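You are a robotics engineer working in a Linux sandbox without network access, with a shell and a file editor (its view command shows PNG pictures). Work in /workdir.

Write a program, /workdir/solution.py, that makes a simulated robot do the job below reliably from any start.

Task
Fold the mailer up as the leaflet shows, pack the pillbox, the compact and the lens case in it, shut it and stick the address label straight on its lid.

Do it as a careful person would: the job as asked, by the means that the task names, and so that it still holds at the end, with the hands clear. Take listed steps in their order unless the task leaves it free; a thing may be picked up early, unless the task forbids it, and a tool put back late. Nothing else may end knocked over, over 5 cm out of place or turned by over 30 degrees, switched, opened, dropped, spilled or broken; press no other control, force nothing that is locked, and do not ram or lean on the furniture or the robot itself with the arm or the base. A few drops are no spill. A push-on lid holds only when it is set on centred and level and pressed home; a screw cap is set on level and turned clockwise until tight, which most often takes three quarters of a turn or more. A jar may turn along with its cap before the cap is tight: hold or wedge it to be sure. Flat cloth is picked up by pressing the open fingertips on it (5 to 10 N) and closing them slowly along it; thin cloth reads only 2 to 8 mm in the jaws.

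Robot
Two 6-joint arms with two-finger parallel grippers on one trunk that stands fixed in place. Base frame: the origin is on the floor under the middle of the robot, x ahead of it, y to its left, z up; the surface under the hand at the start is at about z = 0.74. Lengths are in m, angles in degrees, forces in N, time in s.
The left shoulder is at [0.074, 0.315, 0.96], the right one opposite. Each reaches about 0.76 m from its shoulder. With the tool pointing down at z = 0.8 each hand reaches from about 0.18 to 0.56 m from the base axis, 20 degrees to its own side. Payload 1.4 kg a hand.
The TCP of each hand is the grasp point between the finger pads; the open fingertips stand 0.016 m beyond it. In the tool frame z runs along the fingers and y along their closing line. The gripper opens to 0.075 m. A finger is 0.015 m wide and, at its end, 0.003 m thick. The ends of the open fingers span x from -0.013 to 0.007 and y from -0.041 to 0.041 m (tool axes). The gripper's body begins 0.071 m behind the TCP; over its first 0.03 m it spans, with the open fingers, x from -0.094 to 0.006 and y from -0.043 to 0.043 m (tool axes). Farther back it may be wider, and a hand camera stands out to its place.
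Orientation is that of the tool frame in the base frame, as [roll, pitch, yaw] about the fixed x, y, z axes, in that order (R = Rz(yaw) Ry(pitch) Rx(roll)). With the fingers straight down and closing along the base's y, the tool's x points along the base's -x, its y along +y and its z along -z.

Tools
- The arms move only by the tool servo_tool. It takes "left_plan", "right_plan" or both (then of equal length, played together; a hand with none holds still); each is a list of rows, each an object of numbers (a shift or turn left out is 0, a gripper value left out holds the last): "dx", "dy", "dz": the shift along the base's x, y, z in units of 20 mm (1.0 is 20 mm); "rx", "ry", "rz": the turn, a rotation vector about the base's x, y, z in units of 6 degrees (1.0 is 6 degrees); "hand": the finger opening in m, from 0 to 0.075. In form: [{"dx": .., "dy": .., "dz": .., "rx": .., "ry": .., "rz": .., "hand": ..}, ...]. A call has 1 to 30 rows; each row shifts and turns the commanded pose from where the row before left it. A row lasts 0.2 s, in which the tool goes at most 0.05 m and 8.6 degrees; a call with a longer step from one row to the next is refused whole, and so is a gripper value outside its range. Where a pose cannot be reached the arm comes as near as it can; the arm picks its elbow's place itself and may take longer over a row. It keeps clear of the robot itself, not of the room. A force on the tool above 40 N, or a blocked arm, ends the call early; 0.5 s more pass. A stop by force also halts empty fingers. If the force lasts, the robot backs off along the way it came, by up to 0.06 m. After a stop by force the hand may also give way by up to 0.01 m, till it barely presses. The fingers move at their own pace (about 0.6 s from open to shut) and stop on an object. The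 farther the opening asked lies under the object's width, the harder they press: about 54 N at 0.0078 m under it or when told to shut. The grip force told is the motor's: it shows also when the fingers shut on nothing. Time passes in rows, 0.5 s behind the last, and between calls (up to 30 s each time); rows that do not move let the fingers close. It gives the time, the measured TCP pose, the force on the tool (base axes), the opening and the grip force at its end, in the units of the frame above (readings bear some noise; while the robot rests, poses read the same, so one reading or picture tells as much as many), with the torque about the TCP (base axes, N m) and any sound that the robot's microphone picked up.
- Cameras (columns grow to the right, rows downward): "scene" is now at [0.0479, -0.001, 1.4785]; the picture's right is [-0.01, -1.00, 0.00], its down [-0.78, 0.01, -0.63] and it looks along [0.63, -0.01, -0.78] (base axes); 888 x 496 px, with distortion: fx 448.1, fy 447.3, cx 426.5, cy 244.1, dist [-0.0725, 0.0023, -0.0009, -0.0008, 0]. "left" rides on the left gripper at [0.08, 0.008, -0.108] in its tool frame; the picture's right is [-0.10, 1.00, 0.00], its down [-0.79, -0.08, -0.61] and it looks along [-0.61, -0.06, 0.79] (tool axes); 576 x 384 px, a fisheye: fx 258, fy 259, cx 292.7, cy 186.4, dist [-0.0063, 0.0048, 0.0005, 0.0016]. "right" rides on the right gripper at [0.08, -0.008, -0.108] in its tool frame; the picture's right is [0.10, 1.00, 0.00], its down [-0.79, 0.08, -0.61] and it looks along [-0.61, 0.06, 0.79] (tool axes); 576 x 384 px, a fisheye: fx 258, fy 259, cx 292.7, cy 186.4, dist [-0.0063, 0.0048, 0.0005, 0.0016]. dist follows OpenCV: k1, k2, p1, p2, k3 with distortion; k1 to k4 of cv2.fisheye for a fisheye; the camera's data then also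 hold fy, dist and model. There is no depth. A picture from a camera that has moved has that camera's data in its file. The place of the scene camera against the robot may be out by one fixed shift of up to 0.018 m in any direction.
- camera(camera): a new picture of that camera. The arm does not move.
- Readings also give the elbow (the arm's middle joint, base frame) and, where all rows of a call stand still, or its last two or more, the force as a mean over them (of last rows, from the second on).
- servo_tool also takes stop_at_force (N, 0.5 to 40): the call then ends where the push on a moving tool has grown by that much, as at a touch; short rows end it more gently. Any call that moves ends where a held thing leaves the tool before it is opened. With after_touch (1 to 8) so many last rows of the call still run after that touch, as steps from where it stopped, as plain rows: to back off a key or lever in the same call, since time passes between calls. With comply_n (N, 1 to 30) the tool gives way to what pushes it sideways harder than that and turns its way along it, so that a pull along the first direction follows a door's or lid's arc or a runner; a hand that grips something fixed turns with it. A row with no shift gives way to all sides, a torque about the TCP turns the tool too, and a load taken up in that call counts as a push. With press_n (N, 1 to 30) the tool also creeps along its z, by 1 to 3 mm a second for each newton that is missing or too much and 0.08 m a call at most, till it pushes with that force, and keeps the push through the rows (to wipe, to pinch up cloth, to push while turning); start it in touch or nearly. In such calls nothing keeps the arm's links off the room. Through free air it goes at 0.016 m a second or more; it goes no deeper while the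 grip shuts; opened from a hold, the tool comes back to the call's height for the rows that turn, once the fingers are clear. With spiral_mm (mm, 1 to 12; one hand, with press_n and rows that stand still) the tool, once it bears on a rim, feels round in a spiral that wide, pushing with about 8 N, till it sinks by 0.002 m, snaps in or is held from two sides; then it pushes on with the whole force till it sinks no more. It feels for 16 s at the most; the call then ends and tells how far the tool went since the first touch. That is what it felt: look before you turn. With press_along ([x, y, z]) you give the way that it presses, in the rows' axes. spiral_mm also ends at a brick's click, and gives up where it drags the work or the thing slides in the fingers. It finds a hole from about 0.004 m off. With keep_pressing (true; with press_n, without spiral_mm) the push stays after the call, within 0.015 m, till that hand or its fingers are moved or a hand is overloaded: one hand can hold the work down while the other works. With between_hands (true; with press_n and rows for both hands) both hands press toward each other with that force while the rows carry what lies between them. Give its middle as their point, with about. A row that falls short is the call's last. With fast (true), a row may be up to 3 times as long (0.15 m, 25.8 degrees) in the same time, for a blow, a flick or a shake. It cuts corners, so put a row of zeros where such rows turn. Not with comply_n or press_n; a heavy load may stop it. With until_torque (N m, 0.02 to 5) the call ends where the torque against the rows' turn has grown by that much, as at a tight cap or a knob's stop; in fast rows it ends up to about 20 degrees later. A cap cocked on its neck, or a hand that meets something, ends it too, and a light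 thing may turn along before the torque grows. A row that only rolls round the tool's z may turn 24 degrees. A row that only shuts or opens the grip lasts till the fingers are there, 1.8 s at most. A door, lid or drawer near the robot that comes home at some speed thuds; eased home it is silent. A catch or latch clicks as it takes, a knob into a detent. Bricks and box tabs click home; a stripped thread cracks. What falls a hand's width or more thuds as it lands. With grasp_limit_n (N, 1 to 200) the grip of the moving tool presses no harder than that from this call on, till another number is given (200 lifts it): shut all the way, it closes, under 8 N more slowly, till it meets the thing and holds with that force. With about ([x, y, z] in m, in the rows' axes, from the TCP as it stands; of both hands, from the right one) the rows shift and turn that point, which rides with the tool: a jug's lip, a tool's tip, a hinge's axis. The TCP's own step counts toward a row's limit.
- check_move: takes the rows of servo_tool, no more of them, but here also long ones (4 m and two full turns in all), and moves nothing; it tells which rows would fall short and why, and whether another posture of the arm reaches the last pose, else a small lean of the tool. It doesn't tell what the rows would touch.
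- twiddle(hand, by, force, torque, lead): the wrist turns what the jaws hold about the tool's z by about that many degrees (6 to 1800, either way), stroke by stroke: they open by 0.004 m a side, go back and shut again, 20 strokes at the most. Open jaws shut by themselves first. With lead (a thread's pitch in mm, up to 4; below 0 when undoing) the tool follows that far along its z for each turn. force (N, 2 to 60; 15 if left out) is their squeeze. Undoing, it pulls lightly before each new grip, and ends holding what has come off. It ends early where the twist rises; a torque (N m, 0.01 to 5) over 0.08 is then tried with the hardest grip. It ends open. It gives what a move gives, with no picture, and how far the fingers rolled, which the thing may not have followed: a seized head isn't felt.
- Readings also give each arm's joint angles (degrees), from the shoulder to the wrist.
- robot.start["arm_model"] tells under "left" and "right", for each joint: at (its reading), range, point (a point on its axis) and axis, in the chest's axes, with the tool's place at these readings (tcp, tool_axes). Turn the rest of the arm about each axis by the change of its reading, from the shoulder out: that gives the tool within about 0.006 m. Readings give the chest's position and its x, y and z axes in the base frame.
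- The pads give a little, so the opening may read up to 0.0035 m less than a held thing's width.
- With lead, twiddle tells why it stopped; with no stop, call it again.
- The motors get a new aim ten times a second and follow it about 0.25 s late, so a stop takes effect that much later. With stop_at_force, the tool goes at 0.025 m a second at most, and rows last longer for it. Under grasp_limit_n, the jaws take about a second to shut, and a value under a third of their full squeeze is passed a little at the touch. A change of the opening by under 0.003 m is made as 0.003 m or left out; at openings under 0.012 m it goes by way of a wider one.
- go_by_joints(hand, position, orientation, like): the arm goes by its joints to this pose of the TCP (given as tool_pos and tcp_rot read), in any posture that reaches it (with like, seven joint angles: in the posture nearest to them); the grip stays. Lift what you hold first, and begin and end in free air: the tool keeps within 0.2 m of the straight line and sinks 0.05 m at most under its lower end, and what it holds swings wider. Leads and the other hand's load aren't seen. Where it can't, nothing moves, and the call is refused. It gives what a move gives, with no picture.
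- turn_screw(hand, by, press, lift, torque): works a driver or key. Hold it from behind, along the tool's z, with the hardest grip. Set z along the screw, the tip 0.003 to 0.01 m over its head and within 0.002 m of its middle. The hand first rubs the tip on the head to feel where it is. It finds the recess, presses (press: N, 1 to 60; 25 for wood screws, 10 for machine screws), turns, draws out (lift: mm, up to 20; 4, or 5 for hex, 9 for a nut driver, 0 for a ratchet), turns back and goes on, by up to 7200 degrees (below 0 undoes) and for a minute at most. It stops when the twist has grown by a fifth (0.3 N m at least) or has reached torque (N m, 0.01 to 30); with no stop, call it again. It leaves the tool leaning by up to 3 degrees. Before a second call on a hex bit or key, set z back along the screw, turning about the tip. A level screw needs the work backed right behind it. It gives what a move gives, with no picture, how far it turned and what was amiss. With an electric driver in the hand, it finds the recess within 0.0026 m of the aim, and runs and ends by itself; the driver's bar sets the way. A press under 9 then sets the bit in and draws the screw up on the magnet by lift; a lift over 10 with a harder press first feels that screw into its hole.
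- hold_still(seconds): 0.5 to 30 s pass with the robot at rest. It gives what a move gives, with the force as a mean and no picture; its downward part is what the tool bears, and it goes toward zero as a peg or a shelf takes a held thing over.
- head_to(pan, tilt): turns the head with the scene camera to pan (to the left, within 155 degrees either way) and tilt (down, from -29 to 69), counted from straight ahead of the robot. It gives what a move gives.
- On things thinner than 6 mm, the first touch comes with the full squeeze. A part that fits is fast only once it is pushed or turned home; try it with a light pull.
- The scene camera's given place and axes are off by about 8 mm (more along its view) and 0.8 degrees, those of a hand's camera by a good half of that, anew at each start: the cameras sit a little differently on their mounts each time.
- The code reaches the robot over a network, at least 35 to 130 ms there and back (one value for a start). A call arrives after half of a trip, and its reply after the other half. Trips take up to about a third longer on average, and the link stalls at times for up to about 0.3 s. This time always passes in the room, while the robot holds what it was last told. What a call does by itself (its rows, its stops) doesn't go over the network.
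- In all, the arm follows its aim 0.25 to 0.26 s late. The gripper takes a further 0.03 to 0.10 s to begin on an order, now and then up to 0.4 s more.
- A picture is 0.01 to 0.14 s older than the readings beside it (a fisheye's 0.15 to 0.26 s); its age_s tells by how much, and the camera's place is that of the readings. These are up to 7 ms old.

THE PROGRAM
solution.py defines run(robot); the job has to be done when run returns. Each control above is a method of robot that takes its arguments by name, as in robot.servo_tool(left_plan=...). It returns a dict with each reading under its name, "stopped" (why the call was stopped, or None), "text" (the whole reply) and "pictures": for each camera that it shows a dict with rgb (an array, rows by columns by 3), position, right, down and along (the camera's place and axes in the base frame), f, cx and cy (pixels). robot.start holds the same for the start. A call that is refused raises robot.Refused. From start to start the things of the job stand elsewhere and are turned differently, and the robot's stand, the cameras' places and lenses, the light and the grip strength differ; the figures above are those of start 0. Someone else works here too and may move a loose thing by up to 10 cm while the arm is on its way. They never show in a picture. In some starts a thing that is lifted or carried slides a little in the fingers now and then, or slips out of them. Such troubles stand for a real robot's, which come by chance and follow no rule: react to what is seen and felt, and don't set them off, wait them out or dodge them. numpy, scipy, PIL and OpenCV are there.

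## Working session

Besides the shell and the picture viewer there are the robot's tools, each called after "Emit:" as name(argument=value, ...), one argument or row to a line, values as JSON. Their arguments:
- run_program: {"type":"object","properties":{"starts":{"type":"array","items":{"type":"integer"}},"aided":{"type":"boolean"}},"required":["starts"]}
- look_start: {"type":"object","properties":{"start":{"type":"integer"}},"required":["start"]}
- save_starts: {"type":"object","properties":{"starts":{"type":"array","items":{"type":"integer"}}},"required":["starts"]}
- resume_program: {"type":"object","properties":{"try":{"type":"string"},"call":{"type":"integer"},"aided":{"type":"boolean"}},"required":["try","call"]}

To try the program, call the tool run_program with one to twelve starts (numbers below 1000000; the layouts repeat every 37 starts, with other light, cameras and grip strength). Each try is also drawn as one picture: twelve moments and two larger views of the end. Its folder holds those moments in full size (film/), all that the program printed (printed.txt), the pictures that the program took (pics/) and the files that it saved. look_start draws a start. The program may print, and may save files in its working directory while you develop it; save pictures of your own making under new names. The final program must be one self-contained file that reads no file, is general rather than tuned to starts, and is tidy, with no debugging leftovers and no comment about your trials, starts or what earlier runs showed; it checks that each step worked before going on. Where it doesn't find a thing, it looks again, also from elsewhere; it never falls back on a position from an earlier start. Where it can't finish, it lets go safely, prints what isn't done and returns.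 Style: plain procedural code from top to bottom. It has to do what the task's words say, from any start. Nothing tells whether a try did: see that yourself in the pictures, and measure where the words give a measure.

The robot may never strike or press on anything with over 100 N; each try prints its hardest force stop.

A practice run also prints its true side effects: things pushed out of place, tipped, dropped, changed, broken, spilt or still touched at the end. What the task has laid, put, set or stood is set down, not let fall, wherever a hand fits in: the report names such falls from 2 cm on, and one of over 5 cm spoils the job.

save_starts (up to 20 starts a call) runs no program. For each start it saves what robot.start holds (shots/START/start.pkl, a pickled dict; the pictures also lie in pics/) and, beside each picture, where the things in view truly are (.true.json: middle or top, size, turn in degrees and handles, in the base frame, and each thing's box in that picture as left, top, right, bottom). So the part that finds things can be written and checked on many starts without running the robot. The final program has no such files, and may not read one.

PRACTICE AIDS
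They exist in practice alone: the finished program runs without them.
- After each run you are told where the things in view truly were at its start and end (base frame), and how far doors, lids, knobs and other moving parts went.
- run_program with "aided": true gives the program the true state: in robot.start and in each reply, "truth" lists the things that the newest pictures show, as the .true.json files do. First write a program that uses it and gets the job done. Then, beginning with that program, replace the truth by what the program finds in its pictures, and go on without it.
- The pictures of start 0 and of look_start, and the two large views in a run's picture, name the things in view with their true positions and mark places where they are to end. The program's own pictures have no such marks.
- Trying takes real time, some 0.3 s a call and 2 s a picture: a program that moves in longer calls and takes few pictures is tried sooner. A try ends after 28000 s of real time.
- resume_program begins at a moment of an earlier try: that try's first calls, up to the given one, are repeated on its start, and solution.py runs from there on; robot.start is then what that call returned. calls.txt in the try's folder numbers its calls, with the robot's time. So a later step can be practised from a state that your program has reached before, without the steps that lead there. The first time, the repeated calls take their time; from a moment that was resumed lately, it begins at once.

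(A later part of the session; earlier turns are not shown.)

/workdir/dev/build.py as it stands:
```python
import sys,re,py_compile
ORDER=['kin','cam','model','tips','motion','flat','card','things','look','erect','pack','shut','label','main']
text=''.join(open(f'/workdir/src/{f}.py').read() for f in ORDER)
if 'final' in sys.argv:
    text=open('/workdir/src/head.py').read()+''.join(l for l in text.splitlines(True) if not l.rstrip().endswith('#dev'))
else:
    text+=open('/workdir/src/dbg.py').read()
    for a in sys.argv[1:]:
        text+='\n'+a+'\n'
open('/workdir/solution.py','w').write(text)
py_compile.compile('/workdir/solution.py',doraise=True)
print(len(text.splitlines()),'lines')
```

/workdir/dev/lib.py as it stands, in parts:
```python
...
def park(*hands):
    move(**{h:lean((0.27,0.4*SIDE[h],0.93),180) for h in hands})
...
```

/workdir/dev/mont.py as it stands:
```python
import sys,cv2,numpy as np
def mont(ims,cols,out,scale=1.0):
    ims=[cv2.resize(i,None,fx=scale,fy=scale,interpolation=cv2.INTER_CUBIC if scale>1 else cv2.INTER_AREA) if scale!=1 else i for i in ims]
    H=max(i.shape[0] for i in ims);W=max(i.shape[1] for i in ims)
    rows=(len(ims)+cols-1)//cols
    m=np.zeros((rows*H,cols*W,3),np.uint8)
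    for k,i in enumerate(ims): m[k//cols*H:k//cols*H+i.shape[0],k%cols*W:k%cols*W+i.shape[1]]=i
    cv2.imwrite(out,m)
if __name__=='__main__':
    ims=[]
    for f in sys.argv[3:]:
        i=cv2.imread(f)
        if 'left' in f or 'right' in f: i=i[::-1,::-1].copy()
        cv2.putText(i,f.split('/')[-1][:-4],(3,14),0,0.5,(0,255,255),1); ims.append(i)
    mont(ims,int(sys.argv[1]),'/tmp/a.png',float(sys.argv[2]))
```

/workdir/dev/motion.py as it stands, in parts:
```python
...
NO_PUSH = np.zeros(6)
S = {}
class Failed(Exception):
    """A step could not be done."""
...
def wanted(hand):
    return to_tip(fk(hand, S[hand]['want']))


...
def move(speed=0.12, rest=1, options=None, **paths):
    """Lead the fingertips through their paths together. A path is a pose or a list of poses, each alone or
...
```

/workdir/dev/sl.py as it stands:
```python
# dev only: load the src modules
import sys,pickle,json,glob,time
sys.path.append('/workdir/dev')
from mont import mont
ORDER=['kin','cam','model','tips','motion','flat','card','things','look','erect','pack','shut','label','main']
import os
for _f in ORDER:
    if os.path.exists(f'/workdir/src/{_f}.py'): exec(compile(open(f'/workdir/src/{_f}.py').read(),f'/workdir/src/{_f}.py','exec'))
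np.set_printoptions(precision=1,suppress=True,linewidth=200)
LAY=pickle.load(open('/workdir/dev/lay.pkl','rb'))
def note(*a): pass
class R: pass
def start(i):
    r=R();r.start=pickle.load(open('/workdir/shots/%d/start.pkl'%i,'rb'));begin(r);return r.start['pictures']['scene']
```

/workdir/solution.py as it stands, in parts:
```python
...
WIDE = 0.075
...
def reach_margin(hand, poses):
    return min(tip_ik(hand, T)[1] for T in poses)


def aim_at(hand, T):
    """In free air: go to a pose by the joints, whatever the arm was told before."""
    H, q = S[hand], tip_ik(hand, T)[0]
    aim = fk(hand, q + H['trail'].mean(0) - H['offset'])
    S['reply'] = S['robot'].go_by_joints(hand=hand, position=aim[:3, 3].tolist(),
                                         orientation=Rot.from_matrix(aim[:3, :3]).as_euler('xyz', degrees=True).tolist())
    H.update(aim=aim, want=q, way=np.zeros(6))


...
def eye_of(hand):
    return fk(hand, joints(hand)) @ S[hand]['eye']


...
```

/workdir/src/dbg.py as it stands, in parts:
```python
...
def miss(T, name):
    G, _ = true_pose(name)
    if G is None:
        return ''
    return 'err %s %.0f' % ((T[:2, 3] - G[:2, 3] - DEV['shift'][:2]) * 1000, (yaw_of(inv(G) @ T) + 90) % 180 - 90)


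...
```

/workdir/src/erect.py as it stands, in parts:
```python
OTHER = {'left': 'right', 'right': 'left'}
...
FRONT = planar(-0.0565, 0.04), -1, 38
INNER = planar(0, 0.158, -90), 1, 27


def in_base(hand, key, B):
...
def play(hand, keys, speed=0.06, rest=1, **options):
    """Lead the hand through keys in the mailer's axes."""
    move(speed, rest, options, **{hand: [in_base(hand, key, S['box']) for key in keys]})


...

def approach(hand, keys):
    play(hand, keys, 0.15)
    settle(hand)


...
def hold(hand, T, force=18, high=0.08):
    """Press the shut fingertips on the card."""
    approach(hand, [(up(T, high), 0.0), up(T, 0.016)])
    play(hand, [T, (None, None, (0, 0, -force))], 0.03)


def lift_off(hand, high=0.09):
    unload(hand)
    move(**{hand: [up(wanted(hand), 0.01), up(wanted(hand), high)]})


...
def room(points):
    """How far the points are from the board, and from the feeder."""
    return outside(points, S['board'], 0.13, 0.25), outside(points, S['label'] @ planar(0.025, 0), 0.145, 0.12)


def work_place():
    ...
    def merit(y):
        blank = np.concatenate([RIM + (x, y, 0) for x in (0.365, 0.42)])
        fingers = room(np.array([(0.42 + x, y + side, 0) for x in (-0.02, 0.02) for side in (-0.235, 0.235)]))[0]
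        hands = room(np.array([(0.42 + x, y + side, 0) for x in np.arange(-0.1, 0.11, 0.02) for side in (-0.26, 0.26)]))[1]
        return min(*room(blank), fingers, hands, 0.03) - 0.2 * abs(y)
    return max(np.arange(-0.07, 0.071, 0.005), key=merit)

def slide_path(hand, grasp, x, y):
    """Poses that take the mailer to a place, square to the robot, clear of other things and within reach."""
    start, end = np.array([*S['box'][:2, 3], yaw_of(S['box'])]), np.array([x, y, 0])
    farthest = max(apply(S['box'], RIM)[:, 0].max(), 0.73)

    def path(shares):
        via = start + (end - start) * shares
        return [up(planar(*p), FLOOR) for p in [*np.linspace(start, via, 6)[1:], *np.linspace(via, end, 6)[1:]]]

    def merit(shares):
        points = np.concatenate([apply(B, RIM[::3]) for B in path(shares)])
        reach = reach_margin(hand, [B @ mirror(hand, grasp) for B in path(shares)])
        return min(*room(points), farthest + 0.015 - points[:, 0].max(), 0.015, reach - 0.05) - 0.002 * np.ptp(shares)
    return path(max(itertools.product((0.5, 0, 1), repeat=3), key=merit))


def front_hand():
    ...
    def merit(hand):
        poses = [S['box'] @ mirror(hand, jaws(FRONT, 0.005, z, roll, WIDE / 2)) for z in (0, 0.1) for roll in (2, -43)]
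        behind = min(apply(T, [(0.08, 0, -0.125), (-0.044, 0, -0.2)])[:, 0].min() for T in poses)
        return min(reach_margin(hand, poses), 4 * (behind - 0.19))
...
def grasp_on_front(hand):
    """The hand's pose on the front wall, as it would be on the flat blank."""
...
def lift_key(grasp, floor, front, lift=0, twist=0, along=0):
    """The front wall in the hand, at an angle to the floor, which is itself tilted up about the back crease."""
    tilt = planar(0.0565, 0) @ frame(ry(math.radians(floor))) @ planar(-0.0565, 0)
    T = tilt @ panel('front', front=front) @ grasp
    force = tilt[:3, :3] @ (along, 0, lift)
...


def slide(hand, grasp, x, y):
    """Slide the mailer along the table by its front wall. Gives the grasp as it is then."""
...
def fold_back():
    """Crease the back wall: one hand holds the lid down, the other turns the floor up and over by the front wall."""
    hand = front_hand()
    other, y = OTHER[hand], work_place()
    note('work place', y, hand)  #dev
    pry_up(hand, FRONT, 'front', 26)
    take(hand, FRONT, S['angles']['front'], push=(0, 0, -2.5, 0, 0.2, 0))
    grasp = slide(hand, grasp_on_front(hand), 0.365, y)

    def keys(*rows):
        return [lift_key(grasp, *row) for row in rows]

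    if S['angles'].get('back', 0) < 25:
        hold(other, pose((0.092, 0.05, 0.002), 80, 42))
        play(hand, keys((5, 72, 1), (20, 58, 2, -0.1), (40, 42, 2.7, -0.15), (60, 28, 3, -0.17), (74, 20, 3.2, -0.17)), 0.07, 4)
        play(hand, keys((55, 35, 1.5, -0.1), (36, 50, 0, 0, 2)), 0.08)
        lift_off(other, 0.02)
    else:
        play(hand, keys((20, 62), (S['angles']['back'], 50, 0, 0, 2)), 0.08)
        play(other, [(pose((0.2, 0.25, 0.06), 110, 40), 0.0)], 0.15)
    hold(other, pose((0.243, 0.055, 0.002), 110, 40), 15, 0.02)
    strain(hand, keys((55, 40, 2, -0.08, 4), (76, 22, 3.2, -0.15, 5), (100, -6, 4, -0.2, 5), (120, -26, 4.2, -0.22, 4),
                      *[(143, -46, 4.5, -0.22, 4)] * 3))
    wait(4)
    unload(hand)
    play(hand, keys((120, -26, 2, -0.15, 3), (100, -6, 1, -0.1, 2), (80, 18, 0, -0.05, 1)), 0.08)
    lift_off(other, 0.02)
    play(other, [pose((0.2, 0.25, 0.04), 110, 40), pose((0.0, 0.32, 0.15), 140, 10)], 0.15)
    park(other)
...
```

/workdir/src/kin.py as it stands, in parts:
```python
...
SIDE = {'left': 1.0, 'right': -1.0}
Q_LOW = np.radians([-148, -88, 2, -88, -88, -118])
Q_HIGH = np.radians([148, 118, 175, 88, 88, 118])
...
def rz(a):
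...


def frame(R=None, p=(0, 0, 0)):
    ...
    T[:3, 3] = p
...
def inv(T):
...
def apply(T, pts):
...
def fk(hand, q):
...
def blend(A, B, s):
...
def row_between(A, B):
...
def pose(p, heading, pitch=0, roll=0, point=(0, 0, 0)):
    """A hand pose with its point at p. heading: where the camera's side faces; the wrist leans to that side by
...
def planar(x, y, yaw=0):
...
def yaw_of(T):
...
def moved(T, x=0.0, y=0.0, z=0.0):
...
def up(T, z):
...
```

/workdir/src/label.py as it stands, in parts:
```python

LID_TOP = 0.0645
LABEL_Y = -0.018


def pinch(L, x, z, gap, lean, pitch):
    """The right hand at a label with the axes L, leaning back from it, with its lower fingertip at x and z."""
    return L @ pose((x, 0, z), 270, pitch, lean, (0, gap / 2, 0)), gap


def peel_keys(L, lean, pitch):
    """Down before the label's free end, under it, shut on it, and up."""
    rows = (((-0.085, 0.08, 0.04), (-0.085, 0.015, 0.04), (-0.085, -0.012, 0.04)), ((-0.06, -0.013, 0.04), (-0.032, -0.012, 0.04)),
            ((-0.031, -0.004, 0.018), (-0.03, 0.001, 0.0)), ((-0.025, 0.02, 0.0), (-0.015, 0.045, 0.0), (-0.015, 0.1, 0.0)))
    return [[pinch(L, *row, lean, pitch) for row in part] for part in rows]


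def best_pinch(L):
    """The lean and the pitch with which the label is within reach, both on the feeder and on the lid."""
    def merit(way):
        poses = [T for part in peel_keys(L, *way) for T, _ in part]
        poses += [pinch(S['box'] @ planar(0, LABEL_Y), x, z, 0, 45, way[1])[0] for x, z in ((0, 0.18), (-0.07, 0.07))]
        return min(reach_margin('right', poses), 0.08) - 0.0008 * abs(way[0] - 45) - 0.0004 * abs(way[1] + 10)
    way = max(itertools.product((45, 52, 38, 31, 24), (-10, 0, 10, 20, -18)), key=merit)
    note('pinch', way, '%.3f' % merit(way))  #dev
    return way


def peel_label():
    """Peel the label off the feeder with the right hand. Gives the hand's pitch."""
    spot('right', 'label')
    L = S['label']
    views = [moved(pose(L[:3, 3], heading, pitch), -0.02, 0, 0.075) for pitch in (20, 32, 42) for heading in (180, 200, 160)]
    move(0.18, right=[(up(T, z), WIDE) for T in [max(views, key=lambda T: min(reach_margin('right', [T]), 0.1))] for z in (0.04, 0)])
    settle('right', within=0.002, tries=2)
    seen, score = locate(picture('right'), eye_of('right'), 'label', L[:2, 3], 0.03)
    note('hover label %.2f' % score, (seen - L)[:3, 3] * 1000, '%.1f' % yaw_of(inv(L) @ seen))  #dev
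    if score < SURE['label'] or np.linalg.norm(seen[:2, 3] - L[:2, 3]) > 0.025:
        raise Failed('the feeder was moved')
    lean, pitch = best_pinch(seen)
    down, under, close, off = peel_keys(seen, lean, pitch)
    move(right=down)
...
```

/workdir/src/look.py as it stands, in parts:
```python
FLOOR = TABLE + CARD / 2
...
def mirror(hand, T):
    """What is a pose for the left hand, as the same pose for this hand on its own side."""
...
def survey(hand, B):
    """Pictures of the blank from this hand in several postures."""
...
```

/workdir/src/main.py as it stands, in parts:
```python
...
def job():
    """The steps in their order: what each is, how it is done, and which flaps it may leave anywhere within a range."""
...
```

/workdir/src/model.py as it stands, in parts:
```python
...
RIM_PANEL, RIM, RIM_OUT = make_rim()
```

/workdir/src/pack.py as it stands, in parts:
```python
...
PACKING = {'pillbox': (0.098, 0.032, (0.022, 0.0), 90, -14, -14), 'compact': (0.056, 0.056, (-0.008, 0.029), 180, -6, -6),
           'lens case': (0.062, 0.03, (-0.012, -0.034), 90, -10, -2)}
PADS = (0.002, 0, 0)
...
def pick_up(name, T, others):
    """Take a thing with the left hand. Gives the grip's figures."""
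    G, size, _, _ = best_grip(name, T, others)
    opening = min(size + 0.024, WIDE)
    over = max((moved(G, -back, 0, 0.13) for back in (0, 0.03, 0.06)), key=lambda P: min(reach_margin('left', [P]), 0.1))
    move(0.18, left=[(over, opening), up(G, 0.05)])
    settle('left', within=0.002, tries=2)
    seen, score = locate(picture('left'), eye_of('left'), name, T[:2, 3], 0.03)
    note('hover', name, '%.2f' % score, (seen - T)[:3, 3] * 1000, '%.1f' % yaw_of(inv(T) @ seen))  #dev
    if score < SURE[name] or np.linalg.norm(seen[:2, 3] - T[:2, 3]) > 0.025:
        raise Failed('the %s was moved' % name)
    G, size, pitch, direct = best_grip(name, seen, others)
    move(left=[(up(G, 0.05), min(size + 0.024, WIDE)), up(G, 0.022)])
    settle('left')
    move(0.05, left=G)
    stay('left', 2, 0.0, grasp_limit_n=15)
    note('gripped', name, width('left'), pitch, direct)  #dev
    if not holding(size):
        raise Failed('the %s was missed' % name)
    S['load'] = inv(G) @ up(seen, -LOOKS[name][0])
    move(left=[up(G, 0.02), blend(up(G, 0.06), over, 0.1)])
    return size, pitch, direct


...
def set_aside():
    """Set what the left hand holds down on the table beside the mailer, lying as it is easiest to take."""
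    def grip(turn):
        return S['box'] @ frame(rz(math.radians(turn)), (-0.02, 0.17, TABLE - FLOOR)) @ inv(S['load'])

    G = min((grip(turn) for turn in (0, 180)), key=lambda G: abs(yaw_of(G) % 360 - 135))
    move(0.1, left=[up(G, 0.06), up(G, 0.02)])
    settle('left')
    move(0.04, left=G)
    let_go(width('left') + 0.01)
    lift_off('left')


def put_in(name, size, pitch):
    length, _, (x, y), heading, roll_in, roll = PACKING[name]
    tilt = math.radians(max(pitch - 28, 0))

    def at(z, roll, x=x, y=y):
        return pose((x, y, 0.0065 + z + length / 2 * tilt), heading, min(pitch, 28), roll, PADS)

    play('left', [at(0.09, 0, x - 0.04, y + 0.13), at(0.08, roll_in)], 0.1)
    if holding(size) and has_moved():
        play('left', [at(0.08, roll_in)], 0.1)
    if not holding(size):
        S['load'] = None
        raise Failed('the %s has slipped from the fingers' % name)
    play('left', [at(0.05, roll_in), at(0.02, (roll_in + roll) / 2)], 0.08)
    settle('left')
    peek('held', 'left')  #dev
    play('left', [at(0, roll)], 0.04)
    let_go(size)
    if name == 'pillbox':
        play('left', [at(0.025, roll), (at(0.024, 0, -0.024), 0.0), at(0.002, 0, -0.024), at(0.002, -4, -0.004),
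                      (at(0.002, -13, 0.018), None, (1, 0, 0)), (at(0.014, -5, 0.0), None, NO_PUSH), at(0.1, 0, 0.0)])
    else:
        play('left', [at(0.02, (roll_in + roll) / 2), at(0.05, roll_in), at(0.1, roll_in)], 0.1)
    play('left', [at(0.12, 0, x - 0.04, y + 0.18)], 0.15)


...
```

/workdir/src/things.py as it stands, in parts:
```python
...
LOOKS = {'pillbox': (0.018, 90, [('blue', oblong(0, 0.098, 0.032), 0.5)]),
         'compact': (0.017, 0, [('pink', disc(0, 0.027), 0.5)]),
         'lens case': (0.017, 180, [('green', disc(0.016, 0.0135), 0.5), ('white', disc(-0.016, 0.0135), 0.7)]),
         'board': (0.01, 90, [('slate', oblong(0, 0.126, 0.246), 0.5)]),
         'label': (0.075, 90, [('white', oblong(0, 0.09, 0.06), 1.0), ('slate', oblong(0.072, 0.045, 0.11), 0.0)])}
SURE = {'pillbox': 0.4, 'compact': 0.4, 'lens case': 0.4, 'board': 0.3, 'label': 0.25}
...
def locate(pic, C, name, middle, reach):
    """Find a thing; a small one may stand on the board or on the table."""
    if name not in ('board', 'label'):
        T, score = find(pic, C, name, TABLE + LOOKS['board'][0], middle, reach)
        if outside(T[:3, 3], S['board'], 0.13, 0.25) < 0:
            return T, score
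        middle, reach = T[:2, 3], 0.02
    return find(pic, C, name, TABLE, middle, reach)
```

```bash
cd /workdir; cat > dev/dry.py <<'E'
# dev only: dry run on the layouts with an ideal robot
exec(open('/workdir/dev/sl.py').read())
import inspect
ROWS=[];STEP=[''];NOTES=[]
def note(*a):
    if a[0] in ('REACH','front hand','work place','pinch'): NOTES.append(a)
def peek(*a): pass
def set_reply():
    r=dict(S['reply'])
    for h in SIDE:
        T=fk(h,S[h]['want']);r[h+'_tool_pos']=T[:3,3];r[h+'_tcp_rot']=Rot.from_matrix(T[:3,:3]).as_euler('xyz',degrees=True)
    S['reply']=r
def send(rows,again=True,**o):
    n=len(next(iter(rows.values())))
    for k in range(n):
        for h,p in rows.items(): S[h]['want'],S[h]['grip'],S[h]['push']=p[k]
        ROWS.append((STEP[0],{h:(S[h]['want'],S[h]['grip']) for h in SIDE},tuple(rows),S['box'].copy(),dict(S['angles'])))
    set_reply();return True
def joints(h): return S[h]['want']
def settle(*a,**k): pass
def wait(s): pass
def width(h): return 0.06 if inspect.stack()[1].function=='pry' else 0.03 if inspect.stack()[1].function=='set_aside' else 0.003
def holding(s): return True
def picture(c): return None
def has_moved(): return False
def look(guess=None,free=None):
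    A=S['angles'];g=dict(guess or {})
    for k,v in g.items(): A[k]=45 if v==28 and 'inner' in k else 33 if v==28 else v
def true(i,n):
    L=LAY[i]
    if n=='board':
        a,b=(np.array(L[k]['centre']) for k in ('pillbox','lens case'))
        if 'lost property board' in L: return frame(rz(np.radians(L['pillbox']['yaw'])),L['lost property board']['centre'])
        return frame(rz(np.radians(L['pillbox']['yaw'])),(a+b)/2)
    if n=='label': t=L['address label'];return frame(rz(np.radians((t['yaw']+180)%180-90)),t['centre'])
    if n not in L:
        T=true(i,'pillbox');T[:2,3]=(T[:2,3]+true(i,'lens case')[:2,3])/2;return T
    t=L[n];return up(frame(rz(np.radians(t['yaw'])),t['centre']),0.009)
WORLD={}
def spot(hand,*names):
    for n in names: S[n]=WORLD[n]
def locate(pic,C,name,*a): return WORLD[name],1.0
_let_go=let_go;_pick=pick_up;HELD=[None]
def pick_up(name,*a): HELD[0]=name;return _pick(name,*a)
def let_go(size):
    T=wanted('left')@S['load'];WORLD[HELD[0]]=up(planar(*T[:2,3],yaw_of(T)),T[2,3]+LOOKS[HELD[0]][0]);_let_go(size)
def dry(i):
    start(i);ROWS.clear();NOTES.clear()
    t=LAY[i]['mailer'];S.update(box=up(planar(*t['centre'][:2],(t['yaw']+180)%180-90),FLOOR),angles={})
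    for n in ('board','label',*PACKING): WORLD[n]=true(i,n)
    out=[]
    def bear():
        park('left','right',wide=True);v=[len(survey(h,S['box'])) for h in SIDE];out.append(v)
    for name,step,_ in job():
        STEP[0]=name
        try: (bear if name=='finding the blank' else step)()
        except Failed as e: out.append('%s: %s'%(name,e));break
    return out
def margins():
    M={}
    for name,hands,moving,B,A in ROWS:
        for h in moving:
            q=hands[h][0];m=min(np.min(q-Q_LOW),np.min(Q_HIGH-q),q[2]-0.24-0.2)
            M[name]=min(M.get(name,9),m)
    return M
if __name__=='__main__':
    for i in map(int,sys.argv[1:]) if sys.argv[1:] else range(37):
        out=dry(i);print(i,'yaw %.0f'%((LAY[i]['mailer']['yaw']+180)%180-90),out,[n[1:] for n in NOTES],{k[:14]:round(float(v),2) for k,v in margins().items() if v<0.03},len(ROWS)//5,'s')
E
python3 dev/dry.py 2>&1 | cut -c1-330
```

```text
0 yaw 1 [[7, 7]] [(['-0.13', '-0.22'],), (np.float64(0.020000000000000073), 'left'), ((45, -10), '0.080')] {} 516 s
1 yaw 55 [[7, 7], "raising the back wall: a place is out of the left hand's reach"] [(['0.32', '-2.15'],), (np.float64(-0.07), 'left'), ('left', array([-28.2,  75.5,  13.8,  76. ,  36. ,  54.5]), array([516.6, -33.9, 849.3]))] {} 101 s
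2 yaw -52 [[7, 7]] [(['-2.31', '0.23'],), (np.float64(0.00500000000000006), 'right'), ((45, -10), '0.080')] {} 521 s
3 yaw -7 [[7, 7]] [(['-0.25', '0.33'],), (np.float64(0.020000000000000073), 'right'), ((45, -10), '0.080')] {} 517 s
4 yaw 27 [[7, 7], "raising the back wall: a place is out of the left hand's reach"] [(['0.32', '-0.87'],), (np.float64(-0.07), 'left'), ('left', array([-28.2,  75.5,  13.8,  76. ,  36. ,  54.5]), array([516.6, -33.9, 849.3]))] {} 101 s
5 yaw 24 [[7, 7], "sticking the label on: a place is out of the right hand's reach"] [(['0.27', '-0.71'],), (np.float64(-0.04999999999999999), 'left'), ((45, -18), '-0.042'), ('right', array([ -35.7,  -36.6,  163.4,    7.1,  -13.9, -120.2]), array([ 305.8, -467.9,  909.1]))] {} 468 s
6 yaw -6 [[7, 7], "raising the back wall: a place is out of the right hand's reach"] [(['-0.24', '0.29'],), (np.float64(0.07000000000000012), 'right'), ('right', array([ 28.2,  75.5,  13.8,  76. , -36. , -54.5]), array([516.6,  33.9, 849.3]))] {} 98 s
7 yaw -27 [[7, 7]] [(['-2.63', '0.40'],), (np.float64(5.551115123125783e-17), 'right'), ((45, -10), '0.080')] {} 514 s
8 yaw -14 [[7, 7], "raising the back wall: a place is out of the right hand's reach"] [(['-0.64', '0.50'],), (np.float64(0.055000000000000104), 'right'), ('right', array([ 26.8,  70.3,  23.9,  72. , -36.4, -56.2]), array([516.6,  18.9, 849.3]))] {} 97 s
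9 yaw -6 [[7, 7], "sticking the label on: a place is out of the right hand's reach"] [(['0.01', '0.14'],), (np.float64(-0.03999999999999998), 'right'), ((52, -18), '-0.033'), ('right', array([ -40.2,  -28.7,  165.1,   -7.7,  -20.7, -119.4]), array([ 323. , -485.1,  910.8]))] {} 464 s
10 yaw -59 [[7, 7]] [(['-4.59', '0.30'],), (np.float64(-0.024999999999999967), 'right'), ((45, -10), '0.080')] {} 517 s
11 yaw -16 [[7, 7]] [(['-1.79', '0.27'],), (np.float64(5.551115123125783e-17), 'right'), ((45, -10), '0.080')] {} 529 s
12 yaw 60 [[7, 7]] [(['0.12', '-1.63'],), (np.float64(-0.019999999999999962), 'left'), ((45, -10), '0.080')] {} 517 s
13 yaw 3 [[7, 7], "packing the pillbox: a place is out of the left hand's reach"] [(['-0.19', '-0.88'],), (np.float64(0.06500000000000011), 'left'), ('left', array([   9. ,   70.2,   26.4,   90.7,  -25. , -106.8]), array([402. , 193.2, 838.9]))] {} 325 s
14 yaw 16 [[7, 7]] [(['0.19', '-0.16'],), (np.float64(0.015000000000000069), 'left'), ((45, -10), '0.080')] {} 512 s
15 yaw -11 [[7, 7]] [(['-0.16', '0.35'],), (np.float64(5.551115123125783e-17), 'right'), ((45, -10), '0.080')] {} 511 s
16 yaw 32 [[7, 7]] [(['0.33', '-0.84'],), (np.float64(-0.03999999999999998), 'left'), ((45, -10), '0.080')] {} 519 s
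17 yaw -4 [[7, 7]] [(['-0.18', '0.21'],), (np.float64(5.551115123125783e-17), 'right'), ((52, -18), '0.027')] {} 534 s
18 yaw 14 [[7, 7]] [(['0.40', '-0.52'],), (np.float64(5.551115123125783e-17), 'left'), ((45, -10), '0.080')] {} 517 s
19 yaw -16 [[7, 7], "raising the back wall: a place is out of the left hand's reach"] [(['-0.47', '0.27'],), (np.float64(-0.07), 'right'), ('left', array([-24.5,  81.4,  23.2,  44.9,  27.3,  38. ]), array([608. , -15. , 763.5]))] {} 88 s
20 yaw -23 [[7, 7], "raising the back wall: a place is out of the left hand's reach"] [(['-1.16', '0.28'],), (np.float64(-0.07), 'right'), ('left', array([-24.5,  81.4,  23.2,  44.9,  27.3,  38. ]), array([608. , -15. , 763.5]))] {} 89 s
21 yaw -15 [[7, 7]] [(['-0.12', '0.19'],), (np.float64(5.551115123125783e-17), 'right'), ((24, -18), '0.001')] {'sticking the l': 0.02} 517 s
22 yaw 4 [[7, 7]] [(['0.29', '0.20'],), (np.float64(-0.019999999999999962), 'left'), ((38, -18), '0.071')] {} 513 s
23 yaw 14 [[7, 7]] [(['0.24', '-0.14'],), (np.float64(5.551115123125783e-17), 'left'), ((24, -18), '0.052')] {} 513 s
24 yaw 19 [[7, 7], "raising the back wall: a place is out of the left hand's reach"] [(['0.02', '-0.08'],), (np.float64(-0.07), 'left'), ('left', array([-28.2,  75.5,  13.8,  76. ,  36. ,  54.5]), array([516.6, -33.9, 849.3]))] {} 97 s
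25 yaw 15 [[7, 7], "raising the back wall: a place is out of the left hand's reach"] [(['0.30', '-0.25'],), (np.float64(-0.07), 'left'), ('left', array([-28.2,  75.5,  13.8,  76. ,  36. ,  54.5]), array([516.6, -33.9, 849.3]))] {} 97 s
26 yaw -36 [[7, 7], "raising the back wall: a place is out of the right hand's reach"] [(['-0.82', '0.25'],), (np.float64(0.055000000000000104), 'right'), ('right', array([ 26.8,  70.3,  23.9,  72. , -36.4, -56.2]), array([516.6,  18.9, 849.3]))] {} 97 s
27 yaw 14 [[7, 7]] [(['0.21', '-1.34'],), (np.float64(0.015000000000000069), 'left'), ((45, -10), '0.080')] {} 532 s
28 yaw -41 [[7, 7], "sticking the label on: a place is out of the right hand's reach"] [(['-0.53', '-0.05'],), (np.float64(0.025000000000000078), 'right'), ((24, -18), '-0.256'), ('right', array([ -14.5,  -35.7,  152.8,   33.8,   -2. , -122.3]), array([ 298.6, -396.4,  903.1]))] {} 470 s
29 yaw 1 [[7, 7]] [(['0.16', '0.04'],), (np.float64(0.030000000000000082), 'left'), ((45, -10), '0.080')] {} 515 s
30 yaw -13 [[7, 7]] [(['-0.48', '0.48'],), (np.float64(5.551115123125783e-17), 'right'), ((45, -10), '0.080')] {} 518 s
31 yaw -7 [[7, 7]] [(['-0.47', '0.17'],), (np.float64(0.045000000000000095), 'right'), ((45, -10), '0.080')] {} 516 s
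32 yaw 27 [[7, 7]] [(['0.41', '-0.81'],), (np.float64(-0.044999999999999984), 'left'), ((45, -10), '0.080')] {} 530 s
33 yaw 17 [[7, 7], "sticking the label on: a place is out of the right hand's reach"] [(['0.44', '-0.82'],), (np.float64(0.06000000000000011), 'left'), ((45, -10), '0.080'), ('right', array([41.2, 68.9, 13.8, 86. ,  9.8, 40.2]), array([455.9,  42. , 887.5]))] {} 512 s
34 yaw -2 [[7, 7]] [(['-0.27', '-0.09'],), (np.float64(5.551115123125783e-17), 'right'), ((45, -10), '0.080')] {} 516 s
35 yaw -64 [[7, 7]] [(['-4.38', '0.50'],), (np.float64(0.00500000000000006), 'right'), ((45, -10), '0.080')] {} 517 s
36 yaw 55 [[7, 7]] [(['0.29', '-2.98'],), (np.float64(5.551115123125783e-17), 'left'), ((45, -10), '0.080')] {} 532 s
```

```bash
cd /workdir; cat > /tmp/t.py <<'E'
import sys
src=open('/workdir/dev/dry.py').read().replace("if __name__=='__main__':","if False:")
exec(src)
# no failing: collect margins
_tip=tip_ik;WORST={}
def tip_ik(h,T):
    q,m=_tip(h,T)
    fr=inspect.currentframe().f_back
    if fr.f_code.co_name=='move':
        f=fr.f_back;names=[]
        while f and len(names)<5:
            if f.f_code.co_filename.startswith('/workdir/src') and f.f_code.co_name not in ('play','strain','approach'): names.append('%s:%d'%(f.f_code.co_name,f.f_lineno))
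            f=f.f_back
        k=(STEP[0][:12],names[0] if names[0][:4] not in ('hold','lift','park') else names[0]+'<'+names[1],h)
        if m<WORST.get(k,(9,))[0]: WORST[k]=(m,np.degrees(q).round())
        return q,max(m,0)
    return q,m
for hand in SIDE:
  for y in (-0.07,-0.04,0,0.04,0.07):
    work_place=lambda:y
    front_hand=lambda:hand
    WORST.clear();dry(29)
    print('==',hand,y)
    for k,v in WORST.items():
        if v[0]<0.04 and (hand=='left' or 'back' in STEP[0] or k[0]=='raising the '): print('    ',k,'%.2f'%v[0],v[1])
E
python3 /tmp/t.py | cut -c1-150
```

```text
Traceback (most recent call last):
  File "/tmp/t.py", line 22, in <module>
    WORST.clear();dry(29)
                  ~~~^^^^
  File "<string>", line 56, in dry
  File "<string>", line 53, in bear
  File "/workdir/src/motion.py", line 231, in park
    move(0.2, **{hand: pose((x, y * SIDE[hand], 0.94), 180) for hand in hands})
    ~~~~^^^^^^^^^^^^^^^^^^^^^^^^^^^^^^^^^^^^^^^^^^^^^^^^^^^^^^^^^^^^^^^^^^^^^^^
  File "/workdir/src/motion.py", line 147, in move
    q, margin = tip_ik(hand, blend(A, B, i / n))
                ~~~~~~^^^^^^^^^^^^^^^^^^^^^^^^^^
  File "/tmp/t.py", line 14, in tip_ik
    k=(STEP[0][:12],names[0] if names[0][:4] not in ('hold','lift','park') else names[0]+'<'+names[1],h)
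                                                                                             ~~~~~^^^
IndexError: list index out of range
```

```bash
cd /workdir; sed -i "s/names\[0\]+'<'+names\[1\]/'<'.join(names[:2])/" /tmp/t.py; python3 /tmp/t.py | cut -c1-150
```

```text
== left -0.07
     ('raising the ', 'fold_back:209', 'left') -0.28 [-28.  75.  14.  76.  36.  55.]
== left -0.04
== left 0
== left 0.04
== left 0.07
     ('raising the ', 'hold:50<fold_back:208', 'right') -0.03 [ 24.  81.  23.  45. -27. -38.]
     ('raising the ', 'hold:51<fold_back:208', 'right') -0.01 [ 24.  82.  25.  43. -27. -38.]
     ('raising the ', 'lift_off:56<fold_back:214', 'right') -0.03 [ 24.  81.  23.  45. -27. -38.]
     ('sticking the', 'press_label:87', 'right') -0.44 [42. 69. 14. 86. 10. 41.]
== right -0.07
     ('raising the ', 'hold:50<fold_back:208', 'left') -0.03 [-24.  81.  23.  45.  27.  38.]
     ('raising the ', 'hold:51<fold_back:208', 'left') -0.01 [-24.  82.  25.  43.  27.  38.]
     ('raising the ', 'lift_off:56<fold_back:214', 'left') -0.03 [-24.  81.  23.  45.  27.  38.]
== right -0.04
== right 0
== right 0.04
== right 0.07
     ('raising the ', 'fold_back:209', 'right') -0.28 [ 28.  75.  14.  76. -36. -55.]
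```

```bash
cd /workdir; cat > /tmp/t.py <<'E'
src=open('/workdir/dev/dry.py').read().replace("if __name__=='__main__':","if False:")
exec(src)
def keys(L,lean,pitch,skew):
    G=L@planar(-0.03,0,skew)
    return [G@pose((x,0,z),270,pitch,lean+d,(0,g/2,0)) for x,z,g,d in ((-0.032,0.05,0.04,-12),(-0.032,-0.012,0.04,0),(-0.002,-0.012,0.04,0),(0,0,0,0),(0.015,0.08,0,-10))]
for i in range(37):
    L=true(i,'label');o=[]
    for lean,pitch,skew in itertools.product((45,38,31,24),(-10,0,-18),(0,-10,-20,-30,-40,10,20)):
        K=keys(L,lean,pitch,skew);m=reach_margin('right',K)
        r=min(np.hypot(*(apply(T,(-0.044,0,-0.1823))[:2]-(0.06,-0.3))) for T in K);x=min(apply(T,(-0.044,0,-0.1823))[0] for T in K)
        if m>0.06 and r>0.17: o.append((abs(lean-45)/7+abs(pitch+10)/10+abs(skew)/6,lean,pitch,skew,round(m,2),round(r,3),round(x,3)))
    print(i,L[:2,3]*1000,'%.0f'%yaw_of(L),[float(v) for v in min(o)[1:]] if o else None)
E
python3 /tmp/t.py | cut -c1-150; grep -rn "check_move" dev/*.py | head -3
```

```text
0 [ 436. -342.] 8 [45.0, -10.0, 0.0, 0.18, 0.198, 0.258]
1 [ 466. -494.] -2 [45.0, -10.0, 0.0, 0.18, 0.265, 0.299]
2 [ 476. -362.] 15 [45.0, -10.0, 0.0, 0.19, 0.235, 0.293]
3 [ 429. -335.] -25 [45.0, -10.0, 0.0, 0.56, 0.268, 0.307]
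4 [ 470. -498.] -18 [45.0, -10.0, 0.0, 0.52, 0.282, 0.332]
5 [ 376. -458.] 8 [45.0, -10.0, -10.0, 0.07, 0.171, 0.21]
6 [ 539. -284.] -33 [45.0, -10.0, 0.0, 0.71, 0.415, 0.438]
7 [ 465. -418.] -25 [45.0, -10.0, 0.0, 0.56, 0.284, 0.343]
8 [ 535. -304.] -12 [45.0, -10.0, 0.0, 0.82, 0.341, 0.385]
9 [ 395. -475.] 8 [45.0, -10.0, -10.0, 0.13, 0.196, 0.229]
10 [ 423. -521.] -8 [45.0, -10.0, 0.0, 0.19, 0.24, 0.266]
11 [ 546. -360.] 12 [45.0, -10.0, 0.0, 0.27, 0.305, 0.365]
12 [ 471. -375.] -3 [45.0, -10.0, 0.0, 0.37, 0.246, 0.306]
13 [ 503. -288.] 1 [45.0, -10.0, 0.0, 0.55, 0.285, 0.332]
14 [ 403. -327.] -7 [45.0, -10.0, 0.0, 0.2, 0.196, 0.244]
15 [ 457. -383.] -31 [45.0, -10.0, 0.0, 0.67, 0.298, 0.35]
16 [ 384. -437.] -27 [45.0, -10.0, 0.0, 0.25, 0.207, 0.267]
17 [ 494. -390.] 23 [45.0, -10.0, -10.0, 0.15, 0.261, 0.314]
18 [ 475. -373.] 3 [45.0, -10.0, 0.0, 0.35, 0.242, 0.302]
19 [ 367. -476.] 22 [45.0, -10.0, -30.0, 0.1, 0.178, 0.212]
20 [ 385. -491.] -19 [45.0, -10.0, 0.0, 0.19, 0.2, 0.249]
21 [ 342. -439.] 7 [24.0, -18.0, 0.0, 0.08, 0.171, 0.222]
22 [ 343. -358.] -10 [38.0, -18.0, 0.0, 0.18, 0.17, 0.218]
23 [ 348. -372.] 14 [24.0, -10.0, -10.0, 0.22, 0.171, 0.23]
24 [ 337. -492.] 17 [38.0, -10.0, -30.0, 0.14, 0.177, 0.206]
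25 [ 413. -452.] 9 [45.0, -18.0, 0.0, 0.07, 0.196, 0.239]
26 [ 488. -301.] -10 [45.0, -10.0, 0.0, 0.6, 0.293, 0.334]
27 [ 558. -338.] -29 [45.0, -10.0, 0.0, 0.87, 0.401, 0.446]
28 [ 357. -364.] 29 [24.0, -10.0, -20.0, 0.24, 0.177, 0.236]
29 [ 401. -331.] -19 [45.0, -10.0, 0.0, 0.37, 0.226, 0.265]
30 [ 429. -353.] 0 [45.0, -10.0, 0.0, 0.19, 0.201, 0.26]
31 [ 428. -319.] -18 [45.0, -10.0, 0.0, 0.47, 0.253, 0.29]
32 [ 440. -454.] -8 [45.0, -10.0, 0.0, 0.3, 0.23, 0.283]
33 [ 438. -310.] -38 [45.0, -10.0, 0.0, 0.75, 0.329, 0.351]
34 [ 444. -398.] -33 [45.0, -10.0, 0.0, 0.63, 0.288, 0.343]
35 [ 450. -366.] 14 [45.0, -10.0, 0.0, 0.19, 0.21, 0.267]
36 [ 431. -405.] -22 [45.0, -10.0, 0.0, 0.4, 0.244, 0.302]
```

```bash
cd /workdir/src; python3 - <<'E'
def sub(p,a,b):
    p='/workdir/src/'+p+'.py';s=open(p).read();assert a in s,(p,a);open(p,'w').write(s.replace(a,b,1))
sub('erect','''        blank = np.concatenate([RIM + (x, y, 0) for x in (0.365, 0.42)])
''','')
sub('erect','''        return min(*room(blank), fingers''','''        return min(*room(RIM + (0.42, y, 0)), fingers''')
sub('erect','''def slide_path(''','''def turning_place(hand, grasp, y):
    """The place near y at which both hands reach to turn the floor over."""
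    def merit(place):
        B = up(planar(*place), FLOOR)
        reach = min(reach_margin(hand, [B @ mirror(hand, lift_key(grasp, a, 97 - a)[0]) for a in (120, 143)]),
                    reach_margin(OTHER[hand], [B @ mirror(OTHER[hand], up(ON_FLAT_TUCK, 0.03))]))
        return min(*room(apply(B, RIM)), 0.02) + min(reach - 0.1, 0) - 0.05 * math.hypot(place[0] - 0.365, place[1] - y)
    return max(itertools.product((0.365, 0.35, 0.335), np.arange(-0.07, 0.071, 0.01)), key=merit)


def slide_path(''')
sub('erect','''INNER = planar(0, 0.158, -90), 1, 27
''','''INNER = planar(0, 0.158, -90), 1, 27
ON_FLAT_TUCK = pose((0.243, 0.055, 0.002), 110, 40)
''')
sub('erect',"hold(other, pose((0.243, 0.055, 0.002), 110, 40), 15, 0.02)","hold(other, ON_FLAT_TUCK, 15, 0.02)")
sub('erect',"for z in (0, 0.1) for roll in (2, -43)]","for z, roll in ((0.1, 2), (0, 2), (0, -43))]")
sub('erect','''    grasp = slide(hand, grasp_on_front(hand), 0.365, y)
''','''    grasp = grasp_on_front(hand)
    note('turning place', np.multiply(turning_place(hand, grasp, y), 1000))  #dev
    grasp = slide(hand, grasp, *turning_place(hand, grasp, y))
''')
sub('erect',"note('work place', y, hand)","note('work place', '%.3f' % y, hand)")
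sub('pack','''    play('left', [at(0.09, 0, x - 0.04, y + 0.13), at(0.08, roll_in)], 0.1)
''','''    play('left', [pose((-0.03, 0.175, 0.05), 160, pitch, 0, PADS), pose((-0.03, 0.16, 0.088), 150, pitch, 0, PADS), at(0.08, roll_in)], 0.1)
''')
sub('pack',"    move(left=[up(G, 0.02), blend(up(G, 0.06), over, 0.1)])\n","    move(left=up(G, 0.04))\n")
sub('pack',"move(0.1, left=[up(G, 0.06), up(G, 0.02)])","move(0.1, left=[up(G, 0.045), up(G, 0.02)])")
sub('pack',"[at(0.12, 0, x - 0.04, y + 0.18)]","[pose((-0.04, 0.17, 0.13), 140, 20)]")
sub('things',"""    if name not in ('board', 'label'):""","""    if name not in ('board', 'label'):""")
open('/workdir/src/label.py','w').write('''

LID_TOP = 0.0645
LABEL_Y = -0.018
LABEL_FREE = 0.072


def pinch(G, x, z, gap, lean, pitch):
    """The right hand leaning back from the point G of a label, with its lower fingertip at x and z from it."""
    return G @ pose((x, 0, z), 270, pitch, lean, (0, gap / 2, 0)), gap


def peel_keys(L, lean, pitch, skew):
    """Down before the label's free end, under it, shut on it, and up."""
    before = -0.034 - 0.0002 * abs(skew)
    rows = (((before, 0.05, 0.04, -12), (before, 0.012, 0.04, -3), (before, -0.012, 0.04, 0)), ((-0.002, -0.012, 0.04, 0),),
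            ((-0.001, -0.004, 0.018, 0), (0, 0.001, 0.0, 0)), ((0.005, 0.02, 0.0, 0), (0.015, 0.045, 0.0, 0), (0.02, 0.1, 0.0, -8)))
    return [[pinch(L @ planar(-0.03, 0, skew), x, z, gap, lean + more, pitch) for x, z, gap, more in part] for part in rows]


def lay_key(pitch, skew, slope, z=0.0, x=0.0, gap=0.0):
    """The hand with the label's far end on the lid and the label rising toward it at a slope."""
    a, s = math.radians(slope), math.radians(skew)
    length = LABEL_FREE * math.cos(s) + 0.03 * abs(math.sin(s))
    chord = length * (1 - 0.07 * (1 - slope / 49) ** 2)
    G = S['box'] @ up(planar(0.047 - LABEL_FREE, LABEL_Y, skew), LID_TOP)
    return pinch(G, x + length - chord * math.cos(a), z + length * math.sin(a), gap, 45, pitch)


def best_pinch(L):
    """The lean, pitch and skew with which the hand reaches the label on the feeder and can lay it on the lid."""
    ways = itertools.product((45, 38, 31, 24), (-10, 0, -18), (0, -10, -20, -30, -40, 10, 20))
    for way in sorted(ways, key=lambda w: abs(w[0] - 45) / 7 + abs(w[1] + 10) / 10 + abs(w[2]) / 6):
        poses = [T for part in peel_keys(L, *way) for T, _ in part]
        wrists = np.array([apply(T, (-0.044, 0, -0.182))[:2] for T in poses])
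        if (reach_margin('right', poses + [lay_key(*way[1:], 49, 0.06)[0], lay_key(*way[1:], 3, 0, -0.045)[0]]) > 0.05
                and np.linalg.norm(wrists - (0.06, -0.3), axis=1).min() > 0.16 and passable('right', poses)):
            note('pinch', way)  #dev
            return way
    raise Failed('the label is out of reach')


def peel_label():
    """Peel the label off the feeder with the right hand. Gives the hand's pitch and skew."""
    spot('right', 'label')
    L = S['label']
    views = [moved(pose(L[:3, 3], heading, pitch), -0.02, 0, 0.075) for pitch in (20, 32, 42, 5) for heading in (200, 180)]
    view = max(views, key=lambda T: min(reach_margin('right', [T, up(T, 0.04)]), 0.1))
    move(0.18, right=[(up(view, 0.04), WIDE), view])
    settle('right', within=0.002, tries=2)
    seen, score = locate(picture('right'), eye_of('right'), 'label', L[:2, 3], 0.03)
    note('hover label %.2f' % score, (seen - L)[:3, 3] * 1000, '%.1f' % yaw_of(inv(L) @ seen), miss(seen, 'address label'))  #dev
    if score < SURE['label'] or np.linalg.norm(seen[:2, 3] - L[:2, 3]) > 0.025:
        raise Failed('the feeder was moved')
    way = best_pinch(seen)
    down, under, close, off = peel_keys(seen, *way)
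    move(right=down)
    settle('right')
    move(0.03, right=under)
    settle('right', tries=2)
    peek('under', 'right')  #dev
    move(0.02, 3, dict(grasp_limit_n=200), right=close)
    move(0.03, right=off)
    peek('peeled', 'right')  #dev
    note('peeled', width('right'))  #dev
    return way[1:]


def lay_label(pitch, skew):
    """Touch the hanging label's far end to the lid, lay the rest down toward the robot, and slip the fingers off it."""
    at = partial(lay_key, pitch, skew)
    move(right=[at(49, 0.06)])
    if has_moved():
        move(right=[at(49, 0.06)])
    move(right=[at(49, 0.02)])
    settle('right')
    peek('over')  #dev
    move(0.03, 2, right=[at(slope) for slope in (47, 38, 28, 18, 8, 3)])
    play('left', [(pose((-0.03, 0.14, 0.16), 140, 30), 0.0), pose((0.04, 0.11, 0.1), 95, 45)], 0.15)
    hold('left', pose((0.028, LABEL_Y + 0.012, LID_TOP + 0.001), 90, 42, 0, PADS), 8, 0.03)
    peek('pressed')  #dev
    move(0.03, 2, right=[at(3, gap=0.012)])
    move(0.03, right=[at(3, 0.001, -0.02, 0.012), at(3, 0.001, -0.045, 0.012)])
    lift_off('left', 0.03)
    play('left', [pose((0.04, 0.15, 0.12), 95, 45)], 0.15)
    park('left')
    move(right=[at(3, 0.06, -0.05, 0.012)])
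    park('right')


def press_label():
    """Press the label on all along, with both fingertips."""
    hand = 'left' if S['box'][1, 3] + LABEL_Y > 0 else 'right'
    for x, high in ((0.034, 0.05), (0.012, 0.01), (-0.01, 0.01), (-0.032, 0.01)):
        T = pose((x, LABEL_Y * SIDE[hand], LID_TOP + 0.001), 180, 25, 0, PADS)
        play(hand, [(up(T, high), 0.036), up(T, 0.008)], 0.15)
        play(hand, [T, (None, None, (0, 0, -12))], 0.04, 3)
        play(hand, [(up(T, 0.01), None, NO_PUSH)])
    lift_off(hand, 0.05)
    park(hand)


def stick_label():
    park('right', wide=True)
    look()
    lay_label(*peel_label())
    look()
    press_label()
    look()
''')
sub('motion','''def aim_at(''','''def passable(hand, poses):
    """Whether the arm can go through the poses without meeting the robot."""
    H = S[hand]
    aims = [H['aim']] + [fk(hand, tip_ik(hand, T)[0] + H['trail'].mean(0) - H['offset']) for T in poses]
    text = S['robot'].check_move(**{hand + '_plan': [row_between(A, B) for A, B in zip(aims, aims[1:])]})['text']
    note('CHECK', text[:400].replace('\\n', ' / '))  #dev
    return 'short by' not in text


def aim_at(''')
E
cd ..; sed -i "s/^def holding(s): return True/def holding(s): return True\ndef passable(*a): return True\ndef miss(*a): return ''/; s/'work place','pinch'/'work place','pinch','turning place'/" dev/dry.py; python3 dev/dry.py 2>&1 | cut -c1-250
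```

```text
0 yaw 1 [[7, 7]] [(['0.14', '0.07'],), ('0.020', 'left'), (array([365.,  20.]),), ((45, -10, 0),)] {} 511 s
1 yaw 55 [[7, 7]] [(['0.32', '-2.02'],), ('-0.070', 'left'), (array([350., -70.]),), ((45, -10, 0),)] {} 519 s
2 yaw -52 [[7, 7]] [(['-2.18', '0.23'],), ('0.005', 'right'), (array([365.,  10.]),), ((45, -10, 0),)] {} 519 s
3 yaw -7 [[7, 7]] [(['0.00', '0.55'],), ('0.020', 'right'), (array([365.,  20.]),), ((45, -10, 0),)] {} 512 s
4 yaw 27 [[7, 7]] [(['0.43', '-0.68'],), ('-0.070', 'left'), (array([350., -70.]),), ((45, -10, 0),)] {} 520 s
5 yaw 24 [[7, 7]] [(['0.27', '-0.36'],), ('-0.050', 'left'), (array([365., -40.]),), ((45, -10, -10),)] {} 513 s
6 yaw -6 [[7, 7]] [(['0.02', '0.56'],), ('0.070', 'right'), (array([350.,  70.]),), ((45, -10, 0),)] {} 512 s
7 yaw -27 [[7, 7]] [(['-2.44', '0.40'],), ('0.000', 'right'), (array([365.,   0.]),), ((45, -10, 0),)] {} 512 s
8 yaw -14 [[7, 7]] [(['-0.39', '0.52'],), ('0.055', 'right'), (array([365.,  40.]),), ((45, -10, 0),)] {} 517 s
9 yaw -6 [[7, 7]] [(['0.29', '0.41'],), ('-0.040', 'right'), (array([365., -40.]),), ((45, -10, -10),)] {} 512 s
10 yaw -59 [[7, 7]] [(['-4.46', '0.30'],), ('-0.025', 'right'), (array([365., -20.]),), ((45, -10, 0),)] {} 516 s
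11 yaw -16 [[7, 7]] [(['-1.58', '0.55'],), ('0.000', 'right'), (array([365.,   0.]),), ((45, -10, 0),)] {} 526 s
12 yaw 60 [[7, 7]] [(['0.12', '-1.51'],), ('-0.020', 'left'), (array([365., -20.]),), ((45, -10, 0),)] {} 516 s
13 yaw 3 [[7, 7]] [(['0.08', '-0.64'],), ('0.065', 'left'), (array([365.,  50.]),), ((45, -10, 0),)] {} 513 s
14 yaw 16 [[7, 7]] [(['0.19', '0.10'],), ('0.015', 'left'), (array([365.,  20.]),), ((45, -10, 0),)] {} 511 s
15 yaw -11 [[7, 7]] [(['0.11', '0.35'],), ('0.000', 'right'), (array([365.,   0.]),), ((45, -10, 0),)] {} 510 s
16 yaw 32 [[7, 7]] [(['0.33', '-0.65'],), ('-0.040', 'left'), (array([365., -40.]),), ((45, -10, 0),)] {} 513 s
17 yaw -4 [[7, 7]] [(['0.07', '0.49'],), ('0.000', 'right'), (array([365.,   0.]),), ((45, -10, -10),)] {} 530 s
18 yaw 14 [[7, 7]] [(['0.40', '-0.18'],), ('0.000', 'left'), (array([365.,   0.]),), ((45, -10, 0),)] {} 512 s
19 yaw -16 [[7, 7]] [(['-0.24', '0.27'],), ('-0.070', 'right'), (array([350., -70.]),), ((45, -10, -30),)] {} 513 s
20 yaw -23 [[7, 7]] [(['-0.96', '0.28'],), ('-0.065', 'right'), (array([335., -70.]),), ((45, -10, 0),)] {} 513 s
21 yaw -15 [[7, 7]] [(['0.14', '0.19'],), ('0.000', 'right'), (array([365.,   0.]),), ((31, -10, -10),)] {} 512 s
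22 yaw 4 [[7, 7]] [(['0.29', '0.36'],), ('-0.020', 'right'), (array([365., -20.]),), ((38, -18, 0),)] {} 510 s
23 yaw 14 [[7, 7]] [(['0.24', '0.13'],), ('0.000', 'left'), (array([365.,   0.]),), ((24, -10, 0),)] {} 512 s
24 yaw 19 [[7, 7]] [(['0.02', '0.19'],), ('-0.070', 'right'), (array([350., -70.]),), ((38, -10, -30),)] {} 514 s
25 yaw 15 [[7, 7]] [(['0.30', '0.01'],), ('-0.070', 'left'), (array([350., -70.]),), ((45, -18, 0),)] {} 514 s
26 yaw -36 [[7, 7]] [(['-0.64', '0.25'],), ('0.055', 'right'), (array([365.,  40.]),), ((45, -10, 0),)] {} 514 s
27 yaw 14 [[7, 7]] [(['0.47', '-1.11'],), ('0.015', 'left'), (array([365.,  20.]),), ((45, -10, 0),)] {} 528 s
28 yaw -41 [[7, 7]] [(['-0.29', '-0.05'],), ('0.025', 'right'), (array([365.,  30.]),), ((24, -18, -10),)] {} 515 s
29 yaw 1 [[7, 7]] [(['0.43', '0.31'],), ('0.030', 'left'), (array([365.,  30.]),), ((45, -10, 0),)] {} 512 s
30 yaw -13 [[7, 7]] [(['-0.18', '0.48'],), ('0.000', 'right'), (array([365.,   0.]),), ((45, -10, 0),)] {} 516 s
31 yaw -7 [[7, 7]] [(['-0.18', '0.44'],), ('0.045', 'right'), (array([365.,  40.]),), ((45, -10, 0),)] {} 511 s
32 yaw 27 [[7, 7]] [(['0.41', '-0.63'],), ('-0.045', 'left'), (array([365., -40.]),), ((45, -10, 0),)] {} 526 s
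33 yaw 17 [[7, 7]] [(['0.44', '-0.62'],), ('0.060', 'left'), (array([365.,  50.]),), ((45, -10, 0),)] {} 523 s
34 yaw -2 [[7, 7]] [(['0.05', '0.18'],), ('0.000', 'right'), (array([365.,   0.]),), ((45, -10, 0),)] {} 511 s
35 yaw -64 [[7, 7]] [(['-4.26', '0.50'],), ('0.005', 'right'), (array([365.,  10.]),), ((45, -10, 0),)] {} 514 s
36 yaw 55 [[7, 7]] [(['0.29', '-2.85'],), ('0.000', 'left'), (array([365.,   0.]),), ((45, -10, 0),)] {} 529 s
```

```bash
cd /workdir; python3 dev/build.py
```

```text
1927 lines
```

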